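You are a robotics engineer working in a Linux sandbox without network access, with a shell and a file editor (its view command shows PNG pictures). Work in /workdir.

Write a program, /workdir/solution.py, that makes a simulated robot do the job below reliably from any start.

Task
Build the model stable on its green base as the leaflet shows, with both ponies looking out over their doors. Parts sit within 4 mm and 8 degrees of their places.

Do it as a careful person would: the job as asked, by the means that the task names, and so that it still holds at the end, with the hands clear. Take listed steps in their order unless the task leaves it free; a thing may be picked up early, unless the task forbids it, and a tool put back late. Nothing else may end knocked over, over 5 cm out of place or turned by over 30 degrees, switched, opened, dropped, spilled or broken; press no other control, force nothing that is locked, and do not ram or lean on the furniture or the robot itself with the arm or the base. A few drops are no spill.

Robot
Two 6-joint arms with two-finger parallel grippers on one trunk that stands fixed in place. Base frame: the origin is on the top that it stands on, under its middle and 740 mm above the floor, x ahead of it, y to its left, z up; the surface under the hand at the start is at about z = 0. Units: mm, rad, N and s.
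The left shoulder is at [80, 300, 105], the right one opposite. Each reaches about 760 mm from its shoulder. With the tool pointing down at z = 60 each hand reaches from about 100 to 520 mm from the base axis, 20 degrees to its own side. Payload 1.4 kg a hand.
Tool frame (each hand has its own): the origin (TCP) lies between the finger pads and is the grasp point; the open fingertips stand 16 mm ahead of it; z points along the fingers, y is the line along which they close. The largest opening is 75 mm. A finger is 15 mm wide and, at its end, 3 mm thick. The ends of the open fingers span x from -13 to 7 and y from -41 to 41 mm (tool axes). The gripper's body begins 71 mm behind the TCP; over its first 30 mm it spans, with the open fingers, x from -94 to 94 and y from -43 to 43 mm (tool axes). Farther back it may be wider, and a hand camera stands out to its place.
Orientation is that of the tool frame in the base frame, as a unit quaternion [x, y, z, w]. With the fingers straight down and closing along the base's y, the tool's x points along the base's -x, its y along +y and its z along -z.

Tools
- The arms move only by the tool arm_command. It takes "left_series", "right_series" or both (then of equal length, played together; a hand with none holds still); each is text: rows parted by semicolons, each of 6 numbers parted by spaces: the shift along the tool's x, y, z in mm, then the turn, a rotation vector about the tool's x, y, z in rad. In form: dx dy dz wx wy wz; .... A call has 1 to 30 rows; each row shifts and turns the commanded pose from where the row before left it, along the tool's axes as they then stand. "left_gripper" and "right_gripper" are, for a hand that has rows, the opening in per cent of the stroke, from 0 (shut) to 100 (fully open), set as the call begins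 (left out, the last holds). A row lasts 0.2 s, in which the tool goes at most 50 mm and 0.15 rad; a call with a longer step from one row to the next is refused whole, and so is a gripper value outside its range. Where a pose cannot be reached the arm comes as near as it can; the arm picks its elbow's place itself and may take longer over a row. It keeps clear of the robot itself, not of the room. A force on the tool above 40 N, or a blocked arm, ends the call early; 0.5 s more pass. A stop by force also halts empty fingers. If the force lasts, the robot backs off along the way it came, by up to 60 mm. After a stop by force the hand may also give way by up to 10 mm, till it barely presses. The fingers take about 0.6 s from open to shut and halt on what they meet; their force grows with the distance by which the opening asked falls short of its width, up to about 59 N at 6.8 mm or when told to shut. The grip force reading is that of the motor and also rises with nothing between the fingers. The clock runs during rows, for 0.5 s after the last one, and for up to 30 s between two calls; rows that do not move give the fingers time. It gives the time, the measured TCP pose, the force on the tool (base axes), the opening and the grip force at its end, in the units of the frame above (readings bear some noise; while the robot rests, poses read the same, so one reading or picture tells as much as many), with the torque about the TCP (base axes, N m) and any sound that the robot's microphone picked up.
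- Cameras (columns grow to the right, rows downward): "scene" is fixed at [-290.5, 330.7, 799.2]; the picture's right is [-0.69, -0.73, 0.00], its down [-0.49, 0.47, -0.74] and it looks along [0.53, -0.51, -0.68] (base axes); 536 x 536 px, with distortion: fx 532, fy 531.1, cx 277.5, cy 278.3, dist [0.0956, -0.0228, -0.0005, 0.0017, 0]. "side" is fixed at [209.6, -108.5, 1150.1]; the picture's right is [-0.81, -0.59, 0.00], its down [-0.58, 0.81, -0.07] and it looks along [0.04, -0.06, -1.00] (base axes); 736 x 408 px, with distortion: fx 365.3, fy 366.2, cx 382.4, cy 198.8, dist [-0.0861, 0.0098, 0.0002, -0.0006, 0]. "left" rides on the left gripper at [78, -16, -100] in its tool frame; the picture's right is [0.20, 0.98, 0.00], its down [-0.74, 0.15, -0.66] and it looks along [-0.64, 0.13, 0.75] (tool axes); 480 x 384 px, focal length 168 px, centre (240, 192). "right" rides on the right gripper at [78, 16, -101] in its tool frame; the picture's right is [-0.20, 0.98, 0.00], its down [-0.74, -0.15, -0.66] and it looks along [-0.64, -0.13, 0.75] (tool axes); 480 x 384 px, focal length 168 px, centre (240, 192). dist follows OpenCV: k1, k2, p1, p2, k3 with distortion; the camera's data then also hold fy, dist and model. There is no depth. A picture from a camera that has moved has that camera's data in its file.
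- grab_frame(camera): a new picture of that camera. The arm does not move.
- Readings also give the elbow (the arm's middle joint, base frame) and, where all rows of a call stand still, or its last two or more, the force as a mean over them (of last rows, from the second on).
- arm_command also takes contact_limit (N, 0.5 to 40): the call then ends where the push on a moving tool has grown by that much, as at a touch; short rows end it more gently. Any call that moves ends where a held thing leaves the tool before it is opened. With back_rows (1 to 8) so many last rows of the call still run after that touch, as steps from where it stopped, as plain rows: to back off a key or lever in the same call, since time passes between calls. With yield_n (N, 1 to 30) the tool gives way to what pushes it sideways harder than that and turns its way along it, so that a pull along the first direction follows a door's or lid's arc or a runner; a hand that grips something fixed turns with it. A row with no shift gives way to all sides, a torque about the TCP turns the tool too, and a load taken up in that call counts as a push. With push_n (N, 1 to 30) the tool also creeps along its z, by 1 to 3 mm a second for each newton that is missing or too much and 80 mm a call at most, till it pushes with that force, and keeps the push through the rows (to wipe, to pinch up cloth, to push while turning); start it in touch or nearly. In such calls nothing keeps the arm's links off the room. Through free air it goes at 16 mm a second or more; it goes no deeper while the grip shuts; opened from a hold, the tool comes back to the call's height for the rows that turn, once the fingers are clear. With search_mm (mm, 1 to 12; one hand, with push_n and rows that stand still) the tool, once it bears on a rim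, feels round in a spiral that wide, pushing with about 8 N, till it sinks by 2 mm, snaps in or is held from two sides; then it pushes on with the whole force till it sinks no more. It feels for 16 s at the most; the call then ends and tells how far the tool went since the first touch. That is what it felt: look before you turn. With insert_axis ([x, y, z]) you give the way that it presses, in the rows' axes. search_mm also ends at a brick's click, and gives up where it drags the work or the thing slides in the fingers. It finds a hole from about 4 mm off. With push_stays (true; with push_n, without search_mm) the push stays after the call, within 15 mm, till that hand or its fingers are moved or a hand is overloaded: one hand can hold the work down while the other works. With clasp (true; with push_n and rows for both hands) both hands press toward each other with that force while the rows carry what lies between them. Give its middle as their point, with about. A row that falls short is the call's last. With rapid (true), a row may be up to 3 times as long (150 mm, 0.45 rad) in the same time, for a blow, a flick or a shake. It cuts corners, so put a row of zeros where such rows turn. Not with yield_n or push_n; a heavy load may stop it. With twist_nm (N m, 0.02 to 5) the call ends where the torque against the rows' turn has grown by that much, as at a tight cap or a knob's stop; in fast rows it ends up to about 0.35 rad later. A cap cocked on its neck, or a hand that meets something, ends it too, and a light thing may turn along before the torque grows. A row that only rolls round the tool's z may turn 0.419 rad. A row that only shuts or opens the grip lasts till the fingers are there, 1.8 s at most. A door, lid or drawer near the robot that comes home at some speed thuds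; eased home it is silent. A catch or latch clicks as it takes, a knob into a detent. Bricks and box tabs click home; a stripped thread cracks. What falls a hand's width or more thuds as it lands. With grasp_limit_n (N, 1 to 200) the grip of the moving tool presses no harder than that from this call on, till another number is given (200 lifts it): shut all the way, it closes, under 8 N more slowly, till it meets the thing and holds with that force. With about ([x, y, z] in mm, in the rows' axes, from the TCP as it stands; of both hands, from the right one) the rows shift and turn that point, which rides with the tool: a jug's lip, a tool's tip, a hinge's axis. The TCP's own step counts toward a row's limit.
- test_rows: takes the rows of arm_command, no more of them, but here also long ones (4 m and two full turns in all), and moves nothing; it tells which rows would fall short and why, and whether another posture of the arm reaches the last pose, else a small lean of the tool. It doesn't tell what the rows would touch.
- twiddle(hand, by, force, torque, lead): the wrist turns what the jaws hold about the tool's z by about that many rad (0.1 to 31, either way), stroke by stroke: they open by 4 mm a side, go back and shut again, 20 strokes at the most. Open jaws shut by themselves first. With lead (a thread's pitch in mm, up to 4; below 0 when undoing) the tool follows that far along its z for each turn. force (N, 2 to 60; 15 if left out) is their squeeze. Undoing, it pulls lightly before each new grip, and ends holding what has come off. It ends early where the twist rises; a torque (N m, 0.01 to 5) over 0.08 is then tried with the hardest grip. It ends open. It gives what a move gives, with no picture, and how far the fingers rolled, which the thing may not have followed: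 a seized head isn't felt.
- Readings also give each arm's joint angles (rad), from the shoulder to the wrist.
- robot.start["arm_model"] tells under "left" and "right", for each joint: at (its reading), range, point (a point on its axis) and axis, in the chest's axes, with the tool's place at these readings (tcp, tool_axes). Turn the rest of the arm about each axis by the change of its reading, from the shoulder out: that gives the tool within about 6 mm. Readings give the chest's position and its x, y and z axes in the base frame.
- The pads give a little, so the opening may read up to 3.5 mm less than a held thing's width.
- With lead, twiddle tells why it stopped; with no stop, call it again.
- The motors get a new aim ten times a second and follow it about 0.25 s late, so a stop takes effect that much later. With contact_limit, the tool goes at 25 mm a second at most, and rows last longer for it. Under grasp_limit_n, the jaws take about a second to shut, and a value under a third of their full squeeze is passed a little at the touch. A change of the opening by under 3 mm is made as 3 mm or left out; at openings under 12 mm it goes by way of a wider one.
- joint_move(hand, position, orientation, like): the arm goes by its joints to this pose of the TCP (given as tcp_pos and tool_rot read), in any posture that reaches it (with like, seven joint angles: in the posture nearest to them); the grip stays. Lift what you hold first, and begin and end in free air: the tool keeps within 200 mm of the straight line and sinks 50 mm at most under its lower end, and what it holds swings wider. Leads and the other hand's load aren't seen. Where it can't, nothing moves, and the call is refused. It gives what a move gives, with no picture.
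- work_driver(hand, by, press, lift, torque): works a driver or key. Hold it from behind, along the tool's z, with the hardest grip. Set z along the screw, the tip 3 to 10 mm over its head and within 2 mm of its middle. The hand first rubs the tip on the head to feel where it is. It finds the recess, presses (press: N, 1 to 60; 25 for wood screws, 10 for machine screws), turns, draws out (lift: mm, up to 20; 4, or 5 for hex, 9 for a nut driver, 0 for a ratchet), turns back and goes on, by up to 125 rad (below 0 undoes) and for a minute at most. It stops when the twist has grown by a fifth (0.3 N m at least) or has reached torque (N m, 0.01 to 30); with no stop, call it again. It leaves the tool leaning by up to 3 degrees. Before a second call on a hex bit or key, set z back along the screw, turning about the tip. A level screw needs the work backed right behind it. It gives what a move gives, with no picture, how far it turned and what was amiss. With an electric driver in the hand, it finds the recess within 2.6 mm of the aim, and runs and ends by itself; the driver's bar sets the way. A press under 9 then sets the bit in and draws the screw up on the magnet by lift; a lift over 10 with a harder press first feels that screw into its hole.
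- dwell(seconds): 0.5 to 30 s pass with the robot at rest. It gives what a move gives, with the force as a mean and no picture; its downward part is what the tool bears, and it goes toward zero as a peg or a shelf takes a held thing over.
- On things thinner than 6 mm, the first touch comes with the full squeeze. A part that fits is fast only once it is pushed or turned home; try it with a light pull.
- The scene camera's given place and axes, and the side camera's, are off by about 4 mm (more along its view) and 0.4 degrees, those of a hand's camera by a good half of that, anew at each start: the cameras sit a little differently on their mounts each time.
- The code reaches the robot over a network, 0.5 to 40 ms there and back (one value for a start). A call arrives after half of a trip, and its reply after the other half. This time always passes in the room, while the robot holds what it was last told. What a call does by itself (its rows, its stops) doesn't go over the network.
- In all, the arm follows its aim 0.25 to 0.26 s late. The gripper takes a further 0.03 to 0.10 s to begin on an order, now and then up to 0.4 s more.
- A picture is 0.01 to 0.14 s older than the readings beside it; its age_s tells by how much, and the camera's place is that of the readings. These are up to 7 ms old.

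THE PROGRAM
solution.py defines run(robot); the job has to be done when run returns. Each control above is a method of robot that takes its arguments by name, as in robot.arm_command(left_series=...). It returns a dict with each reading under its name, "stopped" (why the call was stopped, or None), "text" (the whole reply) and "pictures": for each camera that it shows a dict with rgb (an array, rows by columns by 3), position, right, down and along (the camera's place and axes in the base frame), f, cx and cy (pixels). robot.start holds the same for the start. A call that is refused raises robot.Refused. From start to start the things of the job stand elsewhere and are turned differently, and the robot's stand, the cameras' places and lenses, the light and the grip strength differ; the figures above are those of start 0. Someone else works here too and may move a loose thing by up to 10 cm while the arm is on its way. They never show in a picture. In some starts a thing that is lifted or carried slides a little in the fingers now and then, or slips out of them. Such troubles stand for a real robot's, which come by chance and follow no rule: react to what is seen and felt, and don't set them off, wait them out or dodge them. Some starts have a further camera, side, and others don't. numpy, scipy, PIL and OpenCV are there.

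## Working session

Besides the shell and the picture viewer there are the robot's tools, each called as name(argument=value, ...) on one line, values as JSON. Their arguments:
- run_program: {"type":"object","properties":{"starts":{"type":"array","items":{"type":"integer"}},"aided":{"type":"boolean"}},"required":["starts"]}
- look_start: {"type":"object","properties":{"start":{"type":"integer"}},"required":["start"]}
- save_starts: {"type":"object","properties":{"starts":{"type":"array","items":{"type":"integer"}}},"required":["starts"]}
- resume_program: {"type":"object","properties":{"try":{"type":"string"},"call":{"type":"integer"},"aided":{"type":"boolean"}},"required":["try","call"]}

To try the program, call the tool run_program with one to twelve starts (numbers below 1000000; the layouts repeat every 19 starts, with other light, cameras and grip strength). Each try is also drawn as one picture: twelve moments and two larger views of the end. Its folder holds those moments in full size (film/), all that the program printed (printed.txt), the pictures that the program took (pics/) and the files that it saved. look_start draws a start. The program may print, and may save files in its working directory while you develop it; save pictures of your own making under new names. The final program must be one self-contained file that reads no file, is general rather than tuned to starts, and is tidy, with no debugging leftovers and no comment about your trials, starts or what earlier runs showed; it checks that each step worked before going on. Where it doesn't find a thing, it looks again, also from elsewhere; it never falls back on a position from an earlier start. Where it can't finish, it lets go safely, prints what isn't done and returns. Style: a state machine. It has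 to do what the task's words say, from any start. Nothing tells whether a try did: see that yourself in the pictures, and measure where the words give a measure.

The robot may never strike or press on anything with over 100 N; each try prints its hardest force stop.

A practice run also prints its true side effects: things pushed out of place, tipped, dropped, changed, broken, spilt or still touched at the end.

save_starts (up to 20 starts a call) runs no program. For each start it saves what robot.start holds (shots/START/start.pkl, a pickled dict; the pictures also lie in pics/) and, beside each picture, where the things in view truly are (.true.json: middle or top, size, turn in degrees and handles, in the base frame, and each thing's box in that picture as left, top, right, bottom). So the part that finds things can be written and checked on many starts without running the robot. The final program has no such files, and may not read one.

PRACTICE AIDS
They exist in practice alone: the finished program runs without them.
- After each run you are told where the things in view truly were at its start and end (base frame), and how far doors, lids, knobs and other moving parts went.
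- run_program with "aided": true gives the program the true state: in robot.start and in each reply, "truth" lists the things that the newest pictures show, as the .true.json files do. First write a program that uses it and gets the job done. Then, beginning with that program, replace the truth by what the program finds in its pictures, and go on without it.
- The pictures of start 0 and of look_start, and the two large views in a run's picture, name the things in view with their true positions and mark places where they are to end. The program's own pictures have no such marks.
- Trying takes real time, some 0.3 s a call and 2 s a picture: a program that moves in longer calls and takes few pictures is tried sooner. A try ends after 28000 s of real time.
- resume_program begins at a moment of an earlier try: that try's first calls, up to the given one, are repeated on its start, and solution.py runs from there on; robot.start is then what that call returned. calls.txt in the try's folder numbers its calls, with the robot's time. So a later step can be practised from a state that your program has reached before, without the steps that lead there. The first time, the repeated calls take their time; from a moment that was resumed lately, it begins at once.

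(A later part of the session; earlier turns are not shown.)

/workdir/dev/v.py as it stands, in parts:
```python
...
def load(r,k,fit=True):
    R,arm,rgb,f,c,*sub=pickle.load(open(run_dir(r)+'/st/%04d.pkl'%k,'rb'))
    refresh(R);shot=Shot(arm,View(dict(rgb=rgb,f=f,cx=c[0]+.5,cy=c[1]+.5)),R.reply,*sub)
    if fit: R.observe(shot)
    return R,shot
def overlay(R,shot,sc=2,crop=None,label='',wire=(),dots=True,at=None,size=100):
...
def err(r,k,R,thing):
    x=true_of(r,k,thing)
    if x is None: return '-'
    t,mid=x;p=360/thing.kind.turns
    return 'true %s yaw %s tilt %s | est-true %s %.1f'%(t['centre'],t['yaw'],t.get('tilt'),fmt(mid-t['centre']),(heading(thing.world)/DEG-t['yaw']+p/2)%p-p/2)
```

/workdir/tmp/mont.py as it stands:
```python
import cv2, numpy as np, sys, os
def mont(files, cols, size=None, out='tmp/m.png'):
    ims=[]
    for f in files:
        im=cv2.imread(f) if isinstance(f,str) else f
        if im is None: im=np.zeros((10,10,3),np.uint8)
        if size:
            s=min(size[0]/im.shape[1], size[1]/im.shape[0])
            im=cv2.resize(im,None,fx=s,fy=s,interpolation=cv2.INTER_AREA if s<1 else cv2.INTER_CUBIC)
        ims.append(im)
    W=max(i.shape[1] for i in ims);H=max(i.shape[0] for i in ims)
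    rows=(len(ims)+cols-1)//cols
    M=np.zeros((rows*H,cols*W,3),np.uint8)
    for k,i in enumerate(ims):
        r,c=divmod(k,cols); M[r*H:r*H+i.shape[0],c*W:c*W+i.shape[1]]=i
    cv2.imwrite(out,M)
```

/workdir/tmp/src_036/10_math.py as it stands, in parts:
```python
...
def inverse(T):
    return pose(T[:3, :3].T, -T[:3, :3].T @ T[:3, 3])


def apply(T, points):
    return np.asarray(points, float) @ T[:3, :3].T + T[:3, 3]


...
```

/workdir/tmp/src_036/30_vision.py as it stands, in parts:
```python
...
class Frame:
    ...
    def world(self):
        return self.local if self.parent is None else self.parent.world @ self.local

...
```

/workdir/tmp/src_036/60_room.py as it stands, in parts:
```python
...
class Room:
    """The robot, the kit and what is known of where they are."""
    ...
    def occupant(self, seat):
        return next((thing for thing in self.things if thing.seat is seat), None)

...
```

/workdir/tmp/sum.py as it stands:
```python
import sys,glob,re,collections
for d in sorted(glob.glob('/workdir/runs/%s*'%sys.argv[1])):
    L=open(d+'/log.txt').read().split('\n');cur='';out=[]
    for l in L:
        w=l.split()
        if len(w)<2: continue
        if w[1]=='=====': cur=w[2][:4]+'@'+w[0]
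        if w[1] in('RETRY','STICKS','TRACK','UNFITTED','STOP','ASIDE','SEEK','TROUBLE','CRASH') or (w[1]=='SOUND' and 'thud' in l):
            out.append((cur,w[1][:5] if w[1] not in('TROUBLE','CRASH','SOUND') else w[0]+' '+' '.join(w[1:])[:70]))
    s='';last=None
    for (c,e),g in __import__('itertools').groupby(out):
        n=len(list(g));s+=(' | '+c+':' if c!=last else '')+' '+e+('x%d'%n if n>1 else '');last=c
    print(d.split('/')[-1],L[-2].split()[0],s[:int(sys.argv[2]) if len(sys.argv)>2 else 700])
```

run_program(starts=[234,235,242,238,240,232], aided=true)

```text
start 234: the program ran to its end; ended at 1739 s after 1059 calls; force stops 0; side effects: none; picture: runs/036_start234/film.png
truly, at the start (base frame, mm): stable base middle [291.0, -253.0, 8.0], turned -89.0 degrees; grooved post middle [407.0, 237.0, 64.0], turned -80.0 degrees; grooved post middle [415.0, 189.0, 64.0], turned -80.0 degrees; grooved post middle [423.0, 142.0, 64.0], turned -80.0 degrees; grooved post middle [431.0, 95.0, 64.0], turned -80.0 degrees; grooved post middle [439.0, 47.0, 64.0], turned -80.0 degrees; grooved post middle [447.0, 0.0, 64.0], turned -80.0 degrees; red wall middle [260.0, 180.0, 55.0], turned -3.0 degrees; red wall middle [258.0, 141.0, 55.0], turned -3.0 degrees; red wall middle [255.0, 102.0, 55.0], turned -3.0 degrees; red wall middle [253.0, 63.0, 55.0], turned -3.0 degrees; stall divider middle [251.0, 24.0, 55.0], turned -3.0 degrees; green half door middle [249.0, -15.0, 33.0], turned -3.0 degrees; green half door middle [246.0, -54.0, 33.0], turned -3.0 degrees; brown pony middle [190.0, -448.0, 39.0], turned -78.0 degrees; grey pony middle [301.0, -583.0, 39.0], turned 142.0 degrees
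truly, at the end (base frame, mm): stable base middle [299.0, -270.0, 8.0], turned -136.0 degrees; grooved post middle [199.0, -324.0, 63.0], turned -136.0 degrees; grooved post middle [278.0, -248.0, 63.0], turned 134.0 degrees; grooved post middle [275.0, -403.0, 63.0], turned -136.0 degrees; grooved post middle [354.0, -328.0, 63.0], turned -136.0 degrees; grooved post middle [358.0, -172.0, 63.0], turned -136.0 degrees; grooved post middle [434.0, -252.0, 63.0], turned -137.0 degrees; red wall middle [237.0, -364.0, 66.0], turned -46.0 degrees; red wall middle [314.0, -366.0, 66.0], turned 44.0 degrees; red wall middle [394.0, -289.0, 66.0], turned 44.0 degrees; red wall middle [397.0, -213.0, 66.0], turned -46.0 degrees; stall divider middle [316.0, -288.0, 66.0], turned -46.0 degrees; green half door middle [238.0, -286.0, 44.0], turned 44.0 degrees; green half door middle [318.0, -210.0, 44.0], turned 43.0 degrees; brown pony middle [353.0, -246.0, 51.0], turned 133.0 degrees; grey pony middle [273.0, -322.0, 51.0], turned 133.0 degrees
The stable is built.

start 235: the program ran to its end; ended at 1483 s after 1001 calls; force stops 0; side effects: none; picture: runs/036_start235/film.png
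truly, at the start (base frame, mm): stable base middle [412.0, -298.0, 8.0], turned -92.0 degrees; grooved post middle [370.0, 211.0, 64.0], turned -94.0 degrees; grooved post middle [367.0, 164.0, 64.0], turned -94.0 degrees; grooved post middle [363.0, 116.0, 64.0], turned -94.0 degrees; grooved post middle [360.0, 68.0, 64.0], turned -94.0 degrees; grooved post middle [356.0, 20.0, 64.0], turned -94.0 degrees; grooved post middle [352.0, -28.0, 64.0], turned -94.0 degrees; red wall middle [140.0, 69.0, 55.0], turned 23.0 degrees; red wall middle [155.0, 33.0, 55.0], turned 23.0 degrees; red wall middle [170.0, -3.0, 55.0], turned 23.0 degrees; red wall middle [185.0, -39.0, 55.0], turned 23.0 degrees; stall divider middle [200.0, -75.0, 55.0], turned 23.0 degrees; green half door middle [215.0, -111.0, 33.0], turned 23.0 degrees; green half door middle [230.0, -147.0, 33.0], turned 23.0 degrees; brown pony middle [249.0, -415.0, 39.0], turned -117.0 degrees; grey pony middle [217.0, -259.0, 39.0], turned -43.0 degrees
truly, at the end (base frame, mm): stable base middle [390.0, -349.0, 8.0], turned -56.0 degrees; grooved post middle [303.0, -275.0, 63.0], turned -146.0 degrees; grooved post middle [365.0, -366.0, 63.0], turned -145.0 degrees; grooved post middle [395.0, -213.0, 63.0], turned -146.0 degrees; grooved post middle [456.0, -304.0, 63.0], turned -146.0 degrees; grooved post middle [427.0, -457.0, 63.0], turned 125.0 degrees; grooved post middle [518.0, -395.0, 63.0], turned 125.0 degrees; red wall middle [348.0, -245.0, 66.0], turned 34.0 degrees; red wall middle [425.0, -258.0, 66.0], turned -56.0 degrees; red wall middle [487.0, -349.0, 66.0], turned -56.0 degrees; red wall middle [473.0, -426.0, 66.0], turned 35.0 degrees; stall divider middle [410.0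, -335.0, 66.0], turned 35.0 degrees; green half door middle [334.0, -321.0, 44.0], turned -56.0 degrees; green half door middle [396.0, -412.0, 44.0], turned -55.0 degrees; brown pony middle [375.0, -292.0, 51.0], turned -146.0 degrees; grey pony middle [437.0, -384.0, 51.0], turned -146.0 degrees
The stable is built.

start 242: the program ran to its end; ended at 1409 s after 974 calls; force stops 0; side effects: none; picture: runs/036_start242/film.png
truly, at the start (base frame, mm): stable base middle [349.0, 221.0, 8.0], turned -170.0 degrees; grooved post middle [402.0, 660.0, 64.0], turned -88.0 degrees; grooved post middle [404.0, 612.0, 64.0], turned -88.0 degrees; grooved post middle [406.0, 564.0, 64.0], turned -88.0 degrees; grooved post middle [407.0, 516.0, 64.0], turned -88.0 degrees; grooved post middle [409.0, 468.0, 64.0], turned -88.0 degrees; grooved post middle [411.0, 429.0, 64.0], turned -88.0 degrees; red wall middle [206.0, 686.0, 55.0], turned 22.0 degrees; red wall middle [221.0, 650.0, 55.0], turned 22.0 degrees; red wall middle [235.0, 614.0, 55.0], turned 22.0 degrees; red wall middle [250.0, 578.0, 55.0], turned 22.0 degrees; stall divider middle [264.0, 541.0, 55.0], turned 22.0 degrees; green half door middle [279.0, 505.0, 33.0], turned 22.0 degrees; green half door middle [293.0, 469.0, 33.0], turned 22.0 degrees; brown pony middle [173.0, -130.0, 39.0], turned 126.0 degrees; grey pony middle [158.0, -22.0, 39.0], turned -179.0 degrees
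truly, at the end (base frame, mm): stable base middle [280.0, 168.0, 8.0], turned -168.0 degrees; grooved post middle [166.0, 175.0, 63.0], turned -168.0 degrees; grooved post middle [273.0, 198.0, 63.0], turned -168.0 degrees; grooved post middle [188.0, 67.0, 63.0], turned 102.0 degrees; grooved post middle [296.0, 90.0, 63.0], turned 102.0 degrees; grooved post middle [380.0, 220.0, 63.0], turned -169.0 degrees; grooved post middle [404.0, 113.0, 63.0], turned -168.0 degrees; red wall middle [177.0, 122.0, 66.0], turned -78.0 degrees; red wall middle [243.0, 79.0, 66.0], turned 12.0 degrees; stall divider middle [285.0, 145.0, 66.0], turned -78.0 degrees; green half door middle [220.0, 187.0, 44.0], turned 12.0 degrees; green half door middle [327.0, 209.0, 44.0], turned 12.0 degrees; brown pony middle [338.0, 160.0, 51.0], turned 102.0 degrees; grey pony middle [230.0, 137.0, 51.0], turned 102.0 degrees; toy trough middle [211.0, 228.0, 22.0], turned 12.0 degrees; stable roof middle [285.0, 145.0, 151.0], turned -168.0 degrees
The stable is built.

start 238: the program ran to its end; ended at 1509 s after 929 calls; force stops 0; side effects: none; picture: runs/036_start238/film.png
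truly, at the start (base frame, mm): stable base middle [332.0, -263.0, 8.0], turned 88.0 degrees; grooved post middle [479.0, 190.0, 64.0], turned -107.0 degrees; grooved post middle [466.0, 144.0, 64.0], turned -107.0 degrees; grooved post middle [452.0, 98.0, 64.0], turned -107.0 degrees; grooved post middle [438.0, 52.0, 64.0], turned -107.0 degrees; grooved post middle [424.0, 6.0, 64.0], turned -107.0 degrees; grooved post middle [410.0, -40.0, 64.0], turned -107.0 degrees; red wall middle [253.0, 192.0, 55.0], turned 7.0 degrees; red wall middle [258.0, 154.0, 55.0], turned 7.0 degrees; red wall middle [262.0, 115.0, 55.0], turned 7.0 degrees; red wall middle [267.0, 76.0, 55.0], turned 7.0 degrees; stall divider middle [271.0, 37.0, 55.0], turned 7.0 degrees; green half door middle [276.0, -1.0, 33.0], turned 7.0 degrees; green half door middle [280.0, -40.0, 33.0], turned 7.0 degrees; brown pony middle [208.0, -491.0, 39.0], turned -25.0 degrees; grey pony middle [349.0, -654.0, 39.0], turned 37.0 degrees
truly, at the end (base frame, mm): stable base middle [338.0, -296.0, 8.0], turned 48.0 degrees; grooved post middle [205.0, -324.0, 63.0], turned 138.0 degrees; grooved post middle [279.0, -242.0, 63.0], turned 138.0 degrees; grooved post middle [286.0, -398.0, 63.0], turned -132.0 degrees; grooved post middle [360.0, -317.0, 63.0], turned 138.0 degrees; grooved post middle [353.0, -161.0, 63.0], turned -132.0 degrees; grooved post middle [434.0, -235.0, 63.0], turned -132.0 degrees; red wall middle [242.0, -284.0, 66.0], turned 48.0 degrees; red wall middle [246.0, -361.0, 66.0], turned -42.0 degrees; red wall middle [316.0, -202.0, 66.0], turned 47.0 degrees; red wall middle [394.0, -199.0, 66.0], turned -42.0 degrees; stall divider middle [320.0, -280.0,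 66.0], turned -42.0 degrees; green half door middle [323.0, -357.0, 44.0], turned 48.0 degrees; green half door middle [397.0, -276.0, 44.0], turned 48.0 degrees; brown pony middle [286.0, -324.0, 51.0], turned -42.0 degrees; grey pony middle [360.0, -243.0, 51.0], turned -42.0 degrees
The stable is built.

start 240: the program ran to its end; ended at 1524 s after 963 calls; force stops 0; side effects: none; picture: runs/036_start240/film.png
truly, at the start (base frame, mm): stable base middle [271.0, -263.0, 8.0], turned 11.0 degrees; grooved post middle [449.0, 172.0, 64.0], turned -94.0 degrees; grooved post middle [446.0, 124.0, 64.0], turned -94.0 degrees; grooved post middle [443.0, 76.0, 64.0], turned -94.0 degrees; grooved post middle [439.0, 29.0, 64.0], turned -94.0 degrees; grooved post middle [436.0, -19.0, 64.0], turned -94.0 degrees; grooved post middle [433.0, -67.0, 64.0], turned -94.0 degrees; red wall middle [205.0, 143.0, 55.0], turned 19.0 degrees; red wall middle [218.0, 106.0, 55.0], turned 19.0 degrees; red wall middle [231.0, 70.0, 55.0], turned 19.0 degrees; red wall middle [244.0, 33.0, 55.0], turned 19.0 degrees; stall divider middle [256.0, -4.0, 55.0], turned 19.0 degrees; green half door middle [269.0, -41.0, 33.0], turned 19.0 degrees; green half door middle [282.0, -78.0, 33.0], turned 19.0 degrees; brown pony middle [475.0, -288.0, 39.0], turned 3.0 degrees; grey pony middle [271.0, -548.0, 39.0], turned -122.0 degrees
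truly, at the end (base frame, mm): stable base middle [298.0, -256.0, 8.0], turned -22.0 degrees; grooved post middle [185.0, -241.0, 63.0], turned 68.0 degrees; grooved post middle [286.0, -283.0, 63.0], turned -112.0 degrees; grooved post middle [226.0, -140.0, 63.0], turned 158.0 degrees; grooved post middle [328.0, -182.0, 63.0], turned 158.0 degrees; grooved post middle [388.0, -326.0, 63.0], turned 157.0 degrees; grooved post middle [430.0, -224.0, 63.0], turned 157.0 degrees; red wall middle [206.0, -190.0, 66.0], turned 68.0 degrees; red wall middle [277.0, -160.0, 66.0], turned -23.0 degrees; red wall middle [379.0, -202.0, 66.0], turned -22.0 degrees; red wall middle [410.0, -274.0, 66.0], turned 67.0 degrees; stall divider middle [307.0, -232.0, 66.0], turned 68.0 degrees; green half door middle [235.0, -263.0, 44.0], turned -23.0 degrees; green half door middle [337.0, -304.0, 44.0], turned -22.0 degrees; brown pony middle [255.0, -216.0, 51.0], turned -112.0 degrees; grey pony middle [357.0, -258.0, 51.0], turned -113.0 degrees
The stable is built.

start 232: the program ran to its end; ended at 1352 s after 871 calls; force stops 0; side effects: none; picture: runs/036_start232/film.png
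truly, at the start (base frame, mm): stable base middle [282.0, -316.0, 8.0], turned 13.0 degrees; grooved post middle [377.0, 129.0, 64.0], turned -91.0 degrees; grooved post middle [376.0, 81.0, 64.0], turned -91.0 degrees; grooved post middle [375.0, 33.0, 64.0], turned -91.0 degrees; grooved post middle [375.0, -15.0, 64.0], turned -91.0 degrees; grooved post middle [374.0, -63.0, 64.0], turned -91.0 degrees; grooved post middle [373.0, -111.0, 64.0], turned -91.0 degrees; red wall middle [176.0, 81.0, 55.0], turned 22.0 degrees; red wall middle [190.0, 45.0, 55.0], turned 22.0 degrees; red wall middle [205.0, 9.0, 55.0], turned 22.0 degrees; red wall middle [220.0, -27.0, 55.0], turned 22.0 degrees; stall divider middle [234.0, -63.0, 55.0], turned 22.0 degrees; green half door middle [249.0, -99.0, 33.0], turned 22.0 degrees; green half door middle [264.0, -135.0, 33.0], turned 22.0 degrees; brown pony middle [128.0, -533.0, 39.0], turned -57.0 degrees; grey pony middle [189.0, -669.0, 39.0], turned -105.0 degrees
truly, at the end (base frame, mm): stable base middle [351.0, -354.0, 8.0], turned 39.0 degrees; grooved post middle [215.0, -361.0, 63.0], turned -141.0 degrees; grooved post middle [301.0, -292.0, 63.0], turned -141.0 degrees; grooved post middle [285.0, -447.0, 63.0], turned 129.0 degrees; grooved post middle [371.0, -377.0, 63.0], turned 129.0 degrees; grooved post middle [386.0, -222.0, 63.0], turned -141.0 degrees; grooved post middle [456.0, -308.0, 63.0], turned -141.0 degrees; red wall middle [259.0, -326.0, 66.0], turned 39.0 degrees; red wall middle [250.0, -404.0, 66.0], turned -51.0 degrees; red wall middle [344.0, -257.0, 66.0], turned 39.0 degrees; red wall middle [422.0, -266.0, 66.0], turned -51.0 degrees; stall divider middle [336.0, -335.0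, 66.0], turned -51.0 degrees; green half door middle [328.0, -412.0, 44.0], turned 39.0 degrees; green half door middle [413.0, -343.0, 44.0], turned 39.0 degrees; brown pony middle [296.0, -374.0, 51.0], turned -51.0 degrees; grey pony middle [382.0, -304.0, 51.0], turned -51.0 degrees
The stable is built.
```

```bash
cd /workdir; python tmp/sum.py 036 900; grep -h "watch " runs/036_*/log.txt | wc -l
```

```text
036_start232 871  | grey@91: TRACKx2 | wall@409: TRACKx2 | roof@759: RETRY | vane@827: TRACK
036_start234 1059  | post@156: TRACK | post@369: TRACK | wall@581: TRACKx2 615 TROUBLE the right hand cannot reach that TRACK ASIDE | swiv@903: 920 TROUBLE the fingers do not get to the vane | vane@1011: TRACK
036_start235 1001  | grey@88: TRACK | post@195: RETRYx2 | wall@562: TRACK | wall@704: STICKx3 RETRY | roof@914: TRACK
036_start238 929  | trou@58: RETRY TRACK | divi@396: TRACK
036_start240 963  | trou@58: UNFIT 61 TROUBLE the trough is not where it was SEEK | trou@67: TRACK | grey@110: TRACK | brow@145: TRACKx2 | brow@170: TRACKx2 | post@203: TRACKx2 | post@235: TRACK | wall@516: TRACK | wall@632: TRACK
036_start242 974  | brow@91: TRACK | post@257: TRACK | post@324: TRACK | roof@764: RETRYx5 864 TROUBLE the roof does not go in UNFIT RETRYx3 UNFITx3
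81
```

View /workdir/runs/036_start242/film.png

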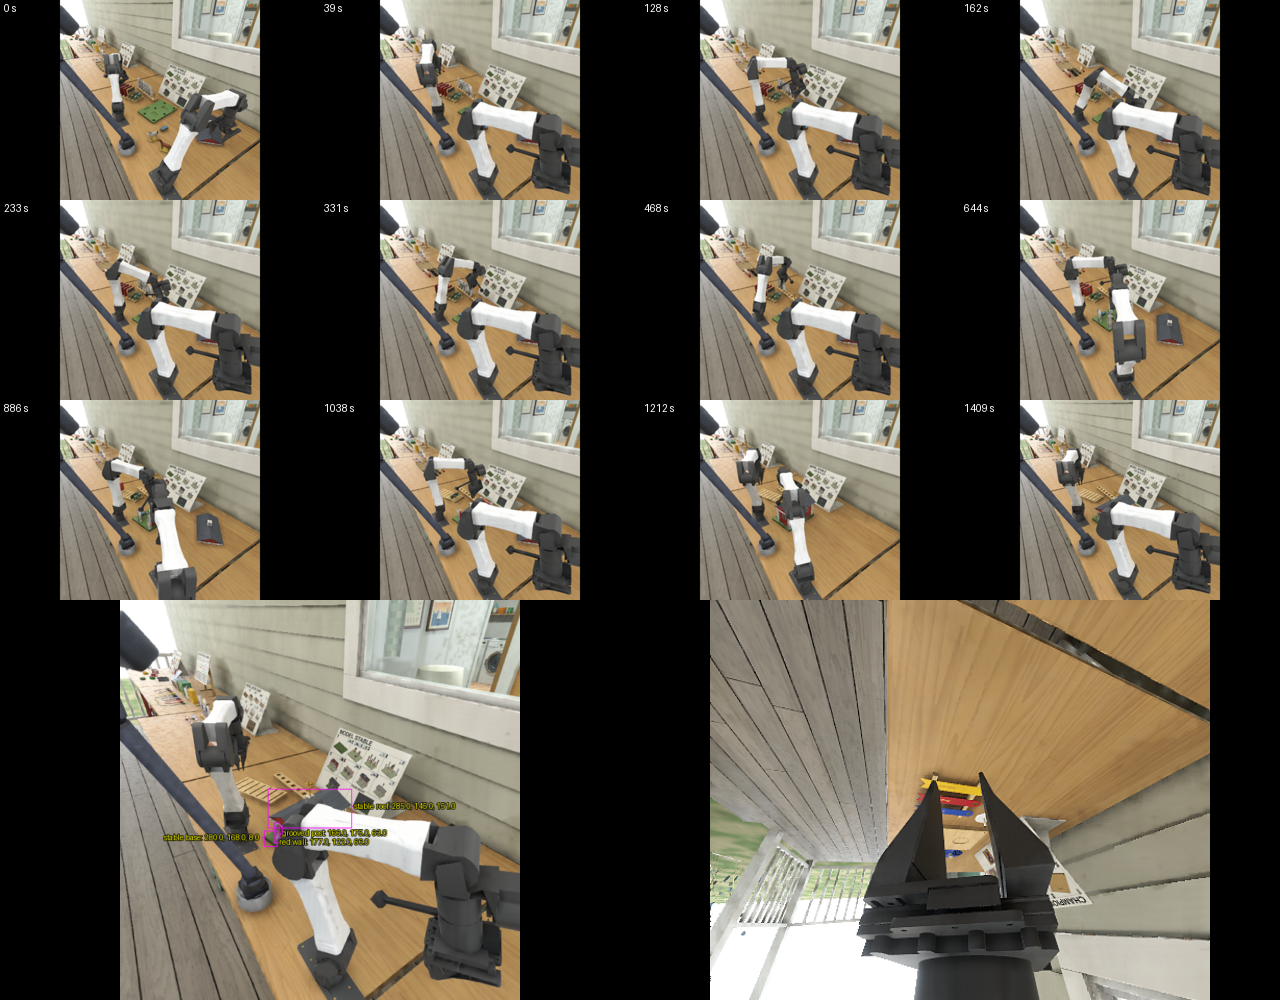

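```bash
cd /workdir && awk '$1>=775 && $1<=940' runs/036_start242/log.txt | grep -v "refit\| > " | cut -c1-125 | head -120
```

```text
775 take roof [-1.3 -1.4 -2.2 0.3 -0.3 -0.2] 145 136 145 136
777 opening 25.6
779 in hand roof [-0.1 0.1 1.0 -0.2 0.1 0.2] 149 146 opening 25.6
779 set
779 signs [-1.0 1.0]
783 hold [47.6 0.3 42.2 163.5 0.2 -74.7] 132 118 0 0
785 hover [1.0 4.6 2.1 6.0] [-2.6 -2.1 0.3] top 17.1
787 hover [2.5 4.2 1.5 4.5] [-3.3 -2.3 -0.1] top 18.8
789 hover [0.2 2.4 2.1 4.0] [-3.2 -2.3 0.3] top 19.3
791 hover [1.6 6.1 6.0 5.9] [-3.4 -2.1 -0.2] top 23.1
793 hover [0.9 0.9 7.6 1.6] [-3.9 -1.8 0.0] top 24.5
795 dip [3.9 3.5 -4.6 3.3] [-3.3 -1.7 -0.1] top 10.3
797 push [-1.3 0.2 -4.2 0.7] [-3.2 -1.7 0.0] top 10.6
799 righted [-2.7 0.1 -2.9 -0.8] [-0.6 -0.0 -0.2] top -1.4
801 righted [-2.6 -2.4 -3.1 -1.7] [-0.5 0.2 0.2] top -2.0
803 righted [-2.6 -2.4 -2.1 -1.7] [-0.6 0.3 0.2] top -0.8
803 RETRY
805 hold [47.5 0.3 42.2 163.7 0.3 -74.5] 128 108 0 0
807 hover [4.6 3.6 1.8 2.9] [-3.2 -1.8 -0.2] top 16.9
809 hover [0.0 1.6 1.0 3.5] [-3.0 -2.4 0.3] top 18.3
811 hover [3.3 4.1 4.0 4.0] [-3.4 -2.0 -0.1] top 20.5
813 dip [1.7 1.5 -3.1 2.4] [-3.2 -1.9 0.1] top 12.6
815 push [-2.5 -1.3 -4.2 -0.5] [-3.3 -1.8 0.1] top 11.2
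817 righted [-2.4 -1.2 -3.3 -1.0] [-0.5 -0.1 0.1] top -1.9
819 righted [-2.5 -1.3 -3.6 -1.4] [-0.5 -0.1 -0.0] top -2.1
821 righted [-2.5 -1.3 -3.7 -1.4] [-0.5 -0.1 -0.0] top -2.1
821 RETRY
823 hold [47.7 0.3 42.1 163.7 0.3 -74.5] 126 112 0 0
825 hover [3.0 3.3 3.0 3.7] [-3.0 -2.0 -0.0] top 18.4
827 dip [1.7 3.3 -2.3 3.7] [-3.2 -1.9 -0.0] top 13.4
829 push [-0.4 -5.3 -1.7 -4.2] [-4.2 -1.3 0.1] top 13.7
831 righted [-2.7 -2.2 -2.2 -2.0] [-0.7 0.1 0.0] top -0.6
833 righted [-2.0 -3.1 -2.7 -2.1] [-0.6 0.2 0.2] top -1.3
835 righted [-1.9 -3.0 -3.0 -2.2] [-0.6 0.2 0.2] top -1.6
835 RETRY
837 hold [48.2 0.2 41.5 163.5 0.2 -75.3] 125 109 0 0
839 hover [2.3 2.0 4.9 1.9] [-3.3 -1.8 -0.1] top 20.4
841 dip [2.4 2.3 -3.7 3.0] [-3.6 -2.2 0.0] top 14.0
843 push [-3.3 -2.4 -2.8 -1.5] [-3.8 -2.1 0.1] top 15.1
845 righted [-2.5 -2.5 -3.0 -0.9] [-0.7 0.0 0.4] top -1.3
847 righted [-3.4 -3.2 -1.9 -1.1] [-0.5 0.1 0.5] top -0.7
849 righted [-1.8 -0.4 -2.8 -0.4] [-0.5 -0.0 -0.0] top -1.7
849 RETRY
851 hold [48.1 0.2 41.5 163.5 0.2 -75.2] 125 108 0 0
853 hover [1.9 2.4 6.7 3.4] [-3.4 -1.8 0.1] top 22.5
855 dip [2.1 2.0 -4.2 3.0] [-3.3 -1.9 0.1] top 11.6
857 push [-2.5 -2.6 -1.7 -2.1] [-3.8 -1.7 0.0] top 14.5
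859 righted [-2.6 -2.5 -3.1 -0.9] [-0.6 0.2 0.4] top -1.7
861 righted [-2.4 -1.6 -2.3 -0.4] [-0.5 0.3 0.3] top -1.2
863 righted [-3.1 -2.4 -2.3 -0.8] [-0.5 0.2 0.4] top -1.2
863 RETRY
864 TROUBLE the roof does not go in
867 inspect base 0 0 0 0
869 inspect base 0 0 76 52
869 set
869 signs [1.0 1.0]
871 hold [48.0 0.2 41.6 163.5 0.3 -75.3] 110 100 0 0
873 hover [2.6 1.3 2.9 1.9] [-3.5 1.6 -0.0] top 17.9
875 dip [2.0 3.8 -3.0 4.0] [-3.4 1.9 0.1] top 12.8
877 push [0.2 0.2 -3.5 0.3] [-3.0 1.6 0.1] top 10.5
879 righted [-0.7 -0.0 -2.9 -1.5] [0.1 0.2 0.4] top -2.2
881 righted [-1.2 -1.0 -3.5 -2.5] [-0.2 0.3 0.3] top -1.8
883 UNFITTED
883 righted [-1.8 -1.8 -4.1 -3.1] [-0.4 0.5 0.3] top -1.2
883 RETRY
885 hold [48.6 0.2 40.8 162.9 0.2 -76.5] 124 110 0 0
887 hover [3.2 2.5 2.7 2.1] [-3.5 1.7 0.2] top 18.0
889 dip [3.4 1.5 -3.2 2.6] [-3.5 2.0 -0.1] top 13.5
891 push [-2.7 -2.4 -2.1 -3.3] [-3.2 2.1 0.3] top 14.5
893 righted [-1.9 0.2 -2.4 -0.8] [-0.4 0.3 0.3] top -0.2
895 righted [-1.1 0.3 -1.8 0.0] [0.1 -0.1 0.1] top -1.8
897 righted [-1.1 -0.1 -2.1 -0.3] [0.0 -0.0 0.0] top -2.1
897 RETRY
899 hold [48.8 0.2 40.6 -162.8 -0.3 76.7] 123 108 0 0
901 hover [1.8 1.7 4.2 3.2] [-3.3 1.8 -0.2] top 19.5
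903 dip [2.5 3.6 -3.3 3.6] [-3.2 1.9 0.1] top 12.3
905 push [-1.7 0.7 -3.6 -0.2] [-3.0 1.7 0.3] top 10.5
907 righted [-2.4 -0.2 -3.1 -1.2] [-0.2 0.3 0.2] top -1.3
909 righted [-2.4 -0.3 -3.0 -1.2] [-0.0 0.2 0.2] top -1.9
911 righted [-2.8 -1.1 -4.2 -2.1] [-0.3 0.4 0.2] top -1.7
911 RETRY
913 hold [49.0 0.2 40.2 -162.2 -0.3 77.9] 122 104 0 0
915 hover [3.3 2.7 4.1 1.8] [-3.1 1.6 0.3] top 18.5
917 dip [3.5 3.1 -2.5 3.1] [-3.5 1.8 0.1] top 13.3
919 push [-2.5 -1.9 -2.1 -2.1] [-3.6 2.3 0.2] top 16.2
921 righted [-1.2 0.4 -2.2 -1.0] [0.0 -0.0 0.3] top -2.2
923 UNFITTED
923 righted [-2.7 -0.9 -3.4 -1.4] [-0.2 0.4 0.1] top -1.1
925 UNFITTED
925 righted [-2.8 -0.7 -4.7 -2.2] [-0.2 0.5 0.4] top -2.3
927 UNFITTED
927 lower [-2.5 -0.4 -4.1 -0.9] [-0.3 0.4 0.1] top -1.7
931 left roof [-0.0 0.0 1.0 -0.4 -0.5 0.1] 147 142
935 inspect vane 18 15 154 151
935 ===== vane [0.0 0.0] left True [32.6 0.0 38.1 166.9 -0.0 -67.4] 3.14
940 take vane [1.6 -1.6 0.1 0.0 0.3 -0.3] 37 31 104 95
```

```bash
cd /workdir && awk '$1>=590 && $1<=640' runs/036_start234/log.txt | grep -v "refit\| > " | cut -c1-135; echo; awk '$1>=900 && $1<=945' runs/036_start234/log.txt | grep -v "refit\| > " | cut -c1-135
```

```text
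590 take wall [2.8 -0.3 2.6 0.7 0.3 -0.5] 129 116 867 768
592 take wall [2.2 0.7 2.0 0.3 -0.0 -0.3] 92 79 810 673
594 take wall [1.2 0.8 0.7 -0.1 -0.1 -0.2] 92 78 810 675
596 opening 4.0
598 in hand wall [-0.1 0.2 -0.5 0.1 0.5 0.3] 123 106 opening 4.0
598 set
598 signs [1.0 0.0]
603 watch [248.3 -191.8 230.0 77.4 112.5 -34.4] 332.83
605 watched [40.3 0.4 40.6 0.3 -143.5 0.0] 31 8 733 598
606 TRACK wall 0.07 [14.9 0.1 -5.5 0.1 -16.0 0.0]
606 hold [33.9 1.4 53.2 0.8 -158.5 1.1] 160 82 531 400
608 watched [33.0 1.3 68.5 0.8 -161.3 1.4] 33 33 736 573
609 TRACK wall 0.18 [-3.9 -0.1 -5.3 -0.0 2.4 -0.0]
609 hover [-10.2 -4.5 -4.4 -4.7] [-1.9 2.0 0.1] top -0.9
611 watched [37.3 -0.0 71.1 0.4 -159.7 0.0] 34 33 737 597
612 hover [0.8 -1.5 5.1 -1.6] [-0.3 5.2 0.1] top 14.2
614 watched [36.6 -0.1 70.9 0.2 -160.1 -0.1] 33 33 737 605
615 hover [0.1 -2.6 5.6 -2.6] [-0.4 5.2 -0.0] top 14.8
615 TROUBLE the right hand cannot reach that
620 TRACK wall 0.24 [6.8 0.0 -3.2 0.0 -5.0 -0.0]
620 inspect base 191 147 542 440
620 ASIDE
620 signs [1.0 0.0]
622 watch [145.4 176.9 230.0 67.9 129.9 -22.1] 393.66
624 watched [31.5 -0.2 76.5 0.2 -165.0 -0.2] 60 42 352 327
625 hold [32.5 0.2 76.0 0.3 -164.6 0.0] 159 135 774 696
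627 watched [32.2 0.2 76.1 0.2 -164.7 0.0] 60 42 349 320
628 hover [0.9 -1.2 4.3 -0.9] [-0.3 5.5 -0.1] top 14.0
630 watched [32.0 0.1 76.0 0.2 -164.8 -0.1] 61 42 348 320
631 hover [2.1 -0.5 4.3 -0.8] [-0.1 5.7 0.2] top 14.3
633 watched [32.0 0.0 76.0 0.2 -164.8 -0.1] 58 37 332 309
634 dip [3.2 0.7 -3.3 0.3] [0.1 5.9 0.2] top 7.1
636 watched [32.1 0.1 76.0 0.2 -164.7 -0.1] 50 28 336 315
637 push [3.3 0.4 -8.1 0.0] [-0.2 6.1 0.2] top 2.7
639 watched [32.0 0.1 75.9 0.2 -164.8 -0.1] 49 31 335 313
640 push [-0.5 0.5 -7.6 0.2] [0.0 5.9 0.2] top 2.8

901 left door [-0.4 0.2 0.2 0.1 0.1 0.1] 56 39 [51.0 38.0] [79.0 62.0]
903 inspect vane 12 10 173 171
903 ===== swivel False 0.82
910 take vane [4.2 1.1 1.6 -0.3 1.0 0.4] 29 22 238 231
912 take vane [4.8 -0.1 7.0 -0.4 1.1 0.5] 29 21 228 220
914 take vane [3.8 -0.1 5.5 -0.2 0.5 0.6] 21 19 217 213
916 take vane [1.6 1.0 2.9 -0.3 0.0 0.3] 21 18 218 213
918 take vane [1.8 1.0 2.7 -0.3 0.0 -0.2] 21 18 220 215
920 take vane [-3.6 -0.8 -4.3 0.0 -0.3 -0.4] 20 18 218 216
920 TROUBLE the fingers do not get to the vane
925 inspect vane 11 8 168 165
925 ===== swivel False 0.82
932 take vane [-0.1 -0.5 -1.0 0.3 -0.1 0.1] 33 26 238 231
934 take vane [5.1 0.9 5.6 -0.8 0.7 0.4] 28 22 227 221
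936 take vane [2.7 1.2 4.8 -0.5 0.6 0.4] 21 17 219 213
938 take vane [1.5 0.5 3.1 -0.2 0.4 -0.0] 21 18 217 212
940 take vane [1.5 0.5 3.2 -0.2 0.4 -0.0] 21 19 217 214
942 take vane [1.7 0.2 2.5 -0.3 0.1 0.1] 21 18 217 212
944 opening 4.5
```

```bash
cd /workdir && awk '$1>=715 && $1<=785' runs/036_start235/log.txt | grep -v "refit\| > " | cut -c1-135; echo; awk '$1>=50 && $1<=75' runs/036_start240/log.txt | grep -v "refit\| > " | cut -c1-135
```

```text
716 take wall [1.7 -1.2 0.6 0.3 0.3 -0.3] 168 156 772 719
718 opening 4.1
720 in hand wall [-2.1 0.2 -1.5 0.1 -0.0 0.1] 182 162 opening 4.1
720 set
720 signs [-1.0 0.0]
723 watch [280.8 -113.8 230.0 69.7 116.4 -31.0] 301.63
725 watched [48.0 0.1 70.4 0.1 -158.8 -0.1] 40 40 373 284
726 hold [47.6 0.2 70.8 0.2 -159.2 -0.2] 161 145 683 646
728 watched [47.6 0.2 70.7 0.3 -159.2 -0.2] 40 40 348 279
729 hover [2.1 -2.2 5.3 -2.3] [0.3 -6.0 -0.0] top 16.0
731 watched [47.4 0.2 70.7 0.2 -159.3 -0.2] 41 40 348 285
732 hover [3.5 -1.3 5.7 -0.8] [0.1 -6.2 0.3] top 16.5
734 watched [47.3 0.2 70.7 0.2 -159.4 -0.2] 42 40 344 284
735 hover [2.5 -0.5 4.9 -0.1] [-0.1 -5.9 0.2] top 15.4
737 watched [47.3 0.2 70.6 0.2 -159.4 -0.2] 44 39 332 261
738 dip [2.3 0.5 -2.5 0.8] [-0.1 -5.8 0.2] top 7.8
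740 watched [47.2 0.2 70.6 0.2 -159.4 -0.2] 46 41 329 266
741 push [-1.0 1.5 -6.4 1.6] [-0.1 -6.0 0.1] top 4.2
743 watched [47.2 0.2 70.5 0.2 -159.5 -0.2] 45 39 326 269
744 push [-0.9 1.5 -8.8 1.6] [-0.1 -5.8 0.0] top 1.4
746 watched [47.2 0.3 70.5 0.2 -159.5 -0.2] 45 40 324 268
747 push [-1.8 0.2 -7.6 -0.2] [0.1 -5.2 -0.2] top 1.6
749 watched [47.2 0.3 70.5 0.2 -159.5 -0.2] 46 42 329 279
750 righted [-2.8 -0.6 -18.1 -0.2] [0.1 -5.7 0.2] top -8.1
752 watched [47.2 0.3 70.5 0.2 -159.5 -0.2] 51 40 289 255
753 lower [-2.9 -0.2 -43.7 -1.3] [0.2 0.3 -0.6] top -43.7
755 watched [47.2 0.3 70.5 0.2 -159.5 -0.2] 68 48 297 261
756 lower [-2.7 -1.1 -75.6 -1.2] [0.0 0.1 -0.0] top -75.6
758 watched [48.2 -0.2 68.2 0.1 -157.9 -0.7] 85 65 266 224
759 lower [-2.1 -1.2 -95.1 -1.6] [-0.4 0.8 -0.2] top -95.1
759 STICKS
762 watched [48.7 0.4 68.4 0.1 -158.1 -0.2] 85 63 266 220
763 lower [-0.7 -1.4 -97.2 -1.2] [-0.6 -0.9 0.1] top -95.5
763 STICKS
766 watched [51.6 -0.2 64.9 -0.1 -155.1 -0.7] 95 62 257 228
767 lower [-3.3 -1.3 -95.1 -1.7] [-0.4 2.4 -0.2] top -95.1
767 STICKS
768 RETRY
770 watched [51.7 0.1 66.4 -0.1 -155.1 -0.4] 41 40 336 281
771 hold [51.9 0.2 66.4 0.0 -155.0 -0.2] 163 151 747 679
773 watched [52.1 0.2 66.3 0.1 -154.9 -0.2] 43 43 357 292
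774 hover [0.6 -1.5 3.6 -1.3] [-0.2 -5.8 0.1] top 13.9
776 watched [52.0 0.3 66.1 0.1 -154.9 -0.2] 41 41 363 287
777 hover [1.0 -0.7 4.5 -1.2] [0.1 -5.7 -0.3] top 14.6
779 watched [52.1 0.3 66.1 0.1 -154.9 -0.2] 46 44 326 273
780 dip [1.4 0.5 -4.3 -0.3] [0.3 -5.8 -0.4] top 5.8
782 watched [52.1 0.3 66.1 0.1 -154.9 -0.2] 46 44 331 264
783 push [-0.9 0.8 -8.0 1.0] [0.0 -5.9 0.1] top 2.4
785 watched [52.0 0.3 66.1 0.1 -155.0 -0.2] 45 42 328 275

50 drag base [-6.9 -0.4 -0.0 -0.0 0.0 5.0]
52 drag base [-1.6 -0.3 -0.0 -0.0 0.0 -0.4]
58 inspect trough 72 53 72 53
58 ===== trough [55.0 -72.0] right True [4.3 0.0 24.1 -0.0 -170.0 -0.0] 3.48
61 UNFITTED
61 TROUBLE the trough is not where it was
63 inspect trough 73 0 73 0
65 inspect trough 56 0 56 0
67 inspect trough 104 0 104 0
67 SEEK trough
67 ===== trough [55.0 -72.0] right True [4.3 0.0 24.1 -122.0 -122.0 10.7] 4.15
72 take trough [0.3 1.0 -0.9 0.0 0.2 -0.1] 118 84 118 84
74 take trough [-2.2 -0.3 -1.5 0.2 -0.1 -0.1] 124 94 124 94
```

```bash
cd /workdir && awk '$1>=700 && $1<=706 || $1>785 && $1<815' runs/036_start235/log.txt | grep -v "refit\| > \|watched" | cut -c1-135; cat > tmp/a.py <<'E'
from v import *
r='036_start235'
ims=[]
for k in (755,758,766,756,759,767):
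    R,shot=load(r,k);t=[a.held for a in R.arms if a.held][0]
    ims.append(overlay(R,shot,3,label=k,at=apply(t.world,(0,0,40)),size=(150,150),dots=False,wire=[t]));print(k,err(r,k,R,t))
mont(ims,3)
E
./r tmp/a.py
```

```text
700 left wall [-0.2 1.1 0.8 0.6 0.1 0.1] 152 151 [78.0 70.0] [44.0 38.0]
704 inspect wall 149 148 326 299
704 ===== wall [-110.0 25.0] right True [52.4 0.0 68.6 -0.0 -156.0 -0.0] 7.24
786 righted [-1.4 -0.3 -17.7 0.1] [-0.0 -5.8 0.2] top -7.4
789 lower [-0.4 0.2 -41.8 -0.5] [0.3 0.0 -0.4] top -41.8
792 lower [-0.3 -0.7 -75.3 -0.6] [0.2 0.1 0.0] top -75.3
795 lower [-0.4 -0.3 -104.7 -0.6] [-0.0 -0.2 -0.2] top -104.5
801 left wall [-0.2 -1.1 0.5 -0.5 -0.4 -0.0] 146 144 [73.0 54.0] [49.0 41.0]
803 inspect door 45 38 444 425
803 ===== door [55.0 -30.0] right True [-19.1 0.0 53.1 -0.0 -170.0 -0.0] 4.63
808 take door [-0.3 0.7 -0.4 0.2 0.1 -0.2] 56 44 534 504
810 take door [1.7 0.1 -0.4 0.1 0.0 0.2] 56 44 505 482
812 take door [1.7 -0.2 1.2 0.1 0.1 -0.2] 56 42 472 451
814 opening 4.1
755 true [348.0, -247.0, 96.0] yaw 34.0 tilt 0 | est-true [1.9 -0.4 0.9] 0.2
758 true [348.0, -246.0, 76.0] yaw 34.0 tilt 1 | est-true [4.1 -1.4 -0.6] -0.3
766 true [349.0, -245.0, 74.0] yaw 34.0 tilt 3 | est-true [2.9 0.7 -1.0] -0.2
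756 true [348.0, -247.0, 95.0] yaw 34.0 tilt 0 | est-true [1.7 -0.9 1.3] 0.1
759 true [348.0, -246.0, 75.0] yaw 34.0 tilt 1 | est-true [2.3 -1.3 1.2] -0.1
767 true [349.0, -245.0, 74.0] yaw 34.0 tilt 3 | est-true [1.9 -1.2 0.7] -0.3
```

View /workdir/tmp/m.png

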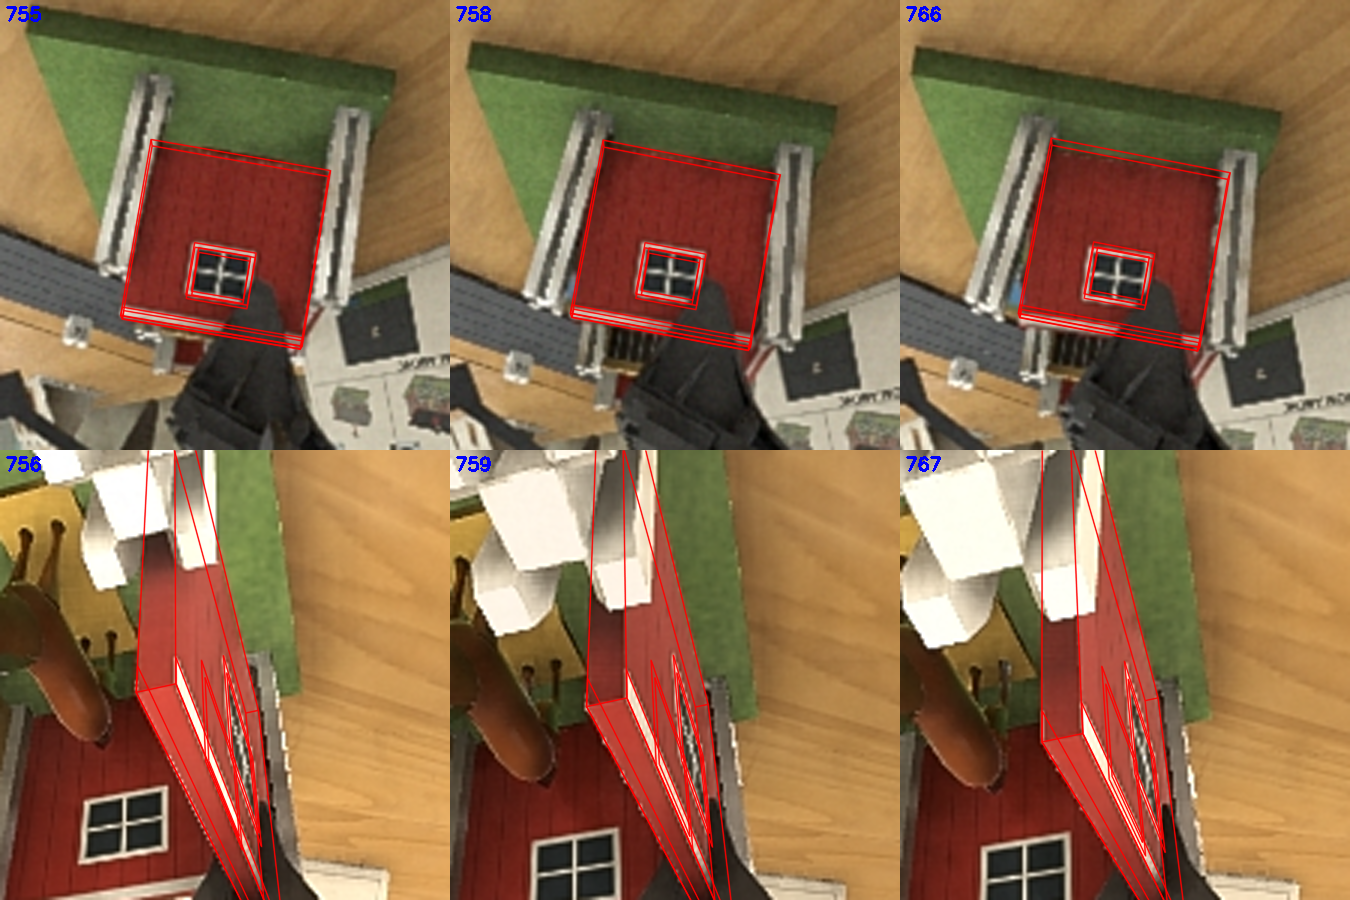

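```bash
cd /workdir && cat > tmp/a.py <<'E'
from v import *
Room.note=lambda *a:0
for d in sorted(glob.glob('/workdir/runs/036_*')):
    cur=None;out=[]
    for l in open(d+'/log.txt'):
        w=l.split()
        if len(w)<2: continue
        if w[1]=='=====': cur=w[2] if w[2] in('wall','door','divider') else None;out.append('|') if cur else 0
        if cur and w[1] in('righted','lower'):
            R,s=load(d,int(w[0]));t=s.arm.held
            seat=min((x for st in R.steps for x in st if x.between),key=lambda x:norm(x.world[:2,3]-t.world[:2,3]))
            if norm(seat.world[:2,3]-t.world[:2,3])>15: continue
            tops=[apply(inverse(seat.world)@R.occupant(p).world,POST_HEIGHT*UP) for p in seat.between]
            out.append(('r' if w[1]=='righted' else '')+'%.1f'%(abs(tops[0][0]-tops[1][0])-110))
    print(d[-3:],' '.join(out))
E
./r tmp/a.py
```

```text
232 | r-0.3 1.9 3.4 1.8 | r1.3 -0.4 -1.2 -2.2 | r2.5 0.3 0.8 0.3 | r-0.3 -1.3 -0.9 -1.7 | r1.7 0.4 0.5 0.6 | r2.6 1.1 1.5 1.8 | r3.6 1.4 0.6 0.5
234 | r0.8 1.2 1.7 1.2 | r3.4 0.8 1.3 1.8 | r2.5 2.0 1.9 1.4 | | r2.6 -0.3 -0.5 -0.7 | | r-2.3 -3.3 -3.1 -2.7 | r2.9 0.7 0.9 1.1 | r1.6 -0.2 1.0 0.5
235 | r4.1 5.2 9.7 1.7 | r3.1 2.3 1.7 0.6 | r2.9 1.2 0.1 -0.5 | r2.4 1.0 0.5 0.4 | r4.5 5.6 9.8 22.1 24.0 24.1 r3.3 0.5 0.3 0.7 | r1.1 -0.9 -1.3 -1.8 | r-0.6 -0.8 -1.2 -1.0
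238 | r1.0 1.5 1.4 0.6 | r3.7 1.2 2.9 3.5 | r2.3 0.4 0.2 0.7 | r1.5 1.0 0.9 1.2 | | r1.5 0.3 0.3 0.3 | r1.8 0.3 0.4 -0.1 | r-0.5 -0.9 -0.9 2.2
240 | r2.1 1.5 1.0 1.6 | r2.7 0.8 1.2 1.1 | r2.5 0.1 0.6 0.8 | r1.9 1.1 0.4 -0.0 | r2.2 0.7 3.0 3.4 | r6.9 5.6 4.6 4.3 | r0.8 1.3 0.9 1.7
242 | r2.6 1.6 3.8 1.1 | r3.1 0.3 -0.0 0.4 | r2.7 -0.2 -0.5 0.5 | r4.1 0.2 -0.1 -0.4 | r2.7 1.6 1.5 1.6 | r2.5 -0.0 -1.4 -0.4 | r-0.1 -0.8 -1.1 -0.8
```

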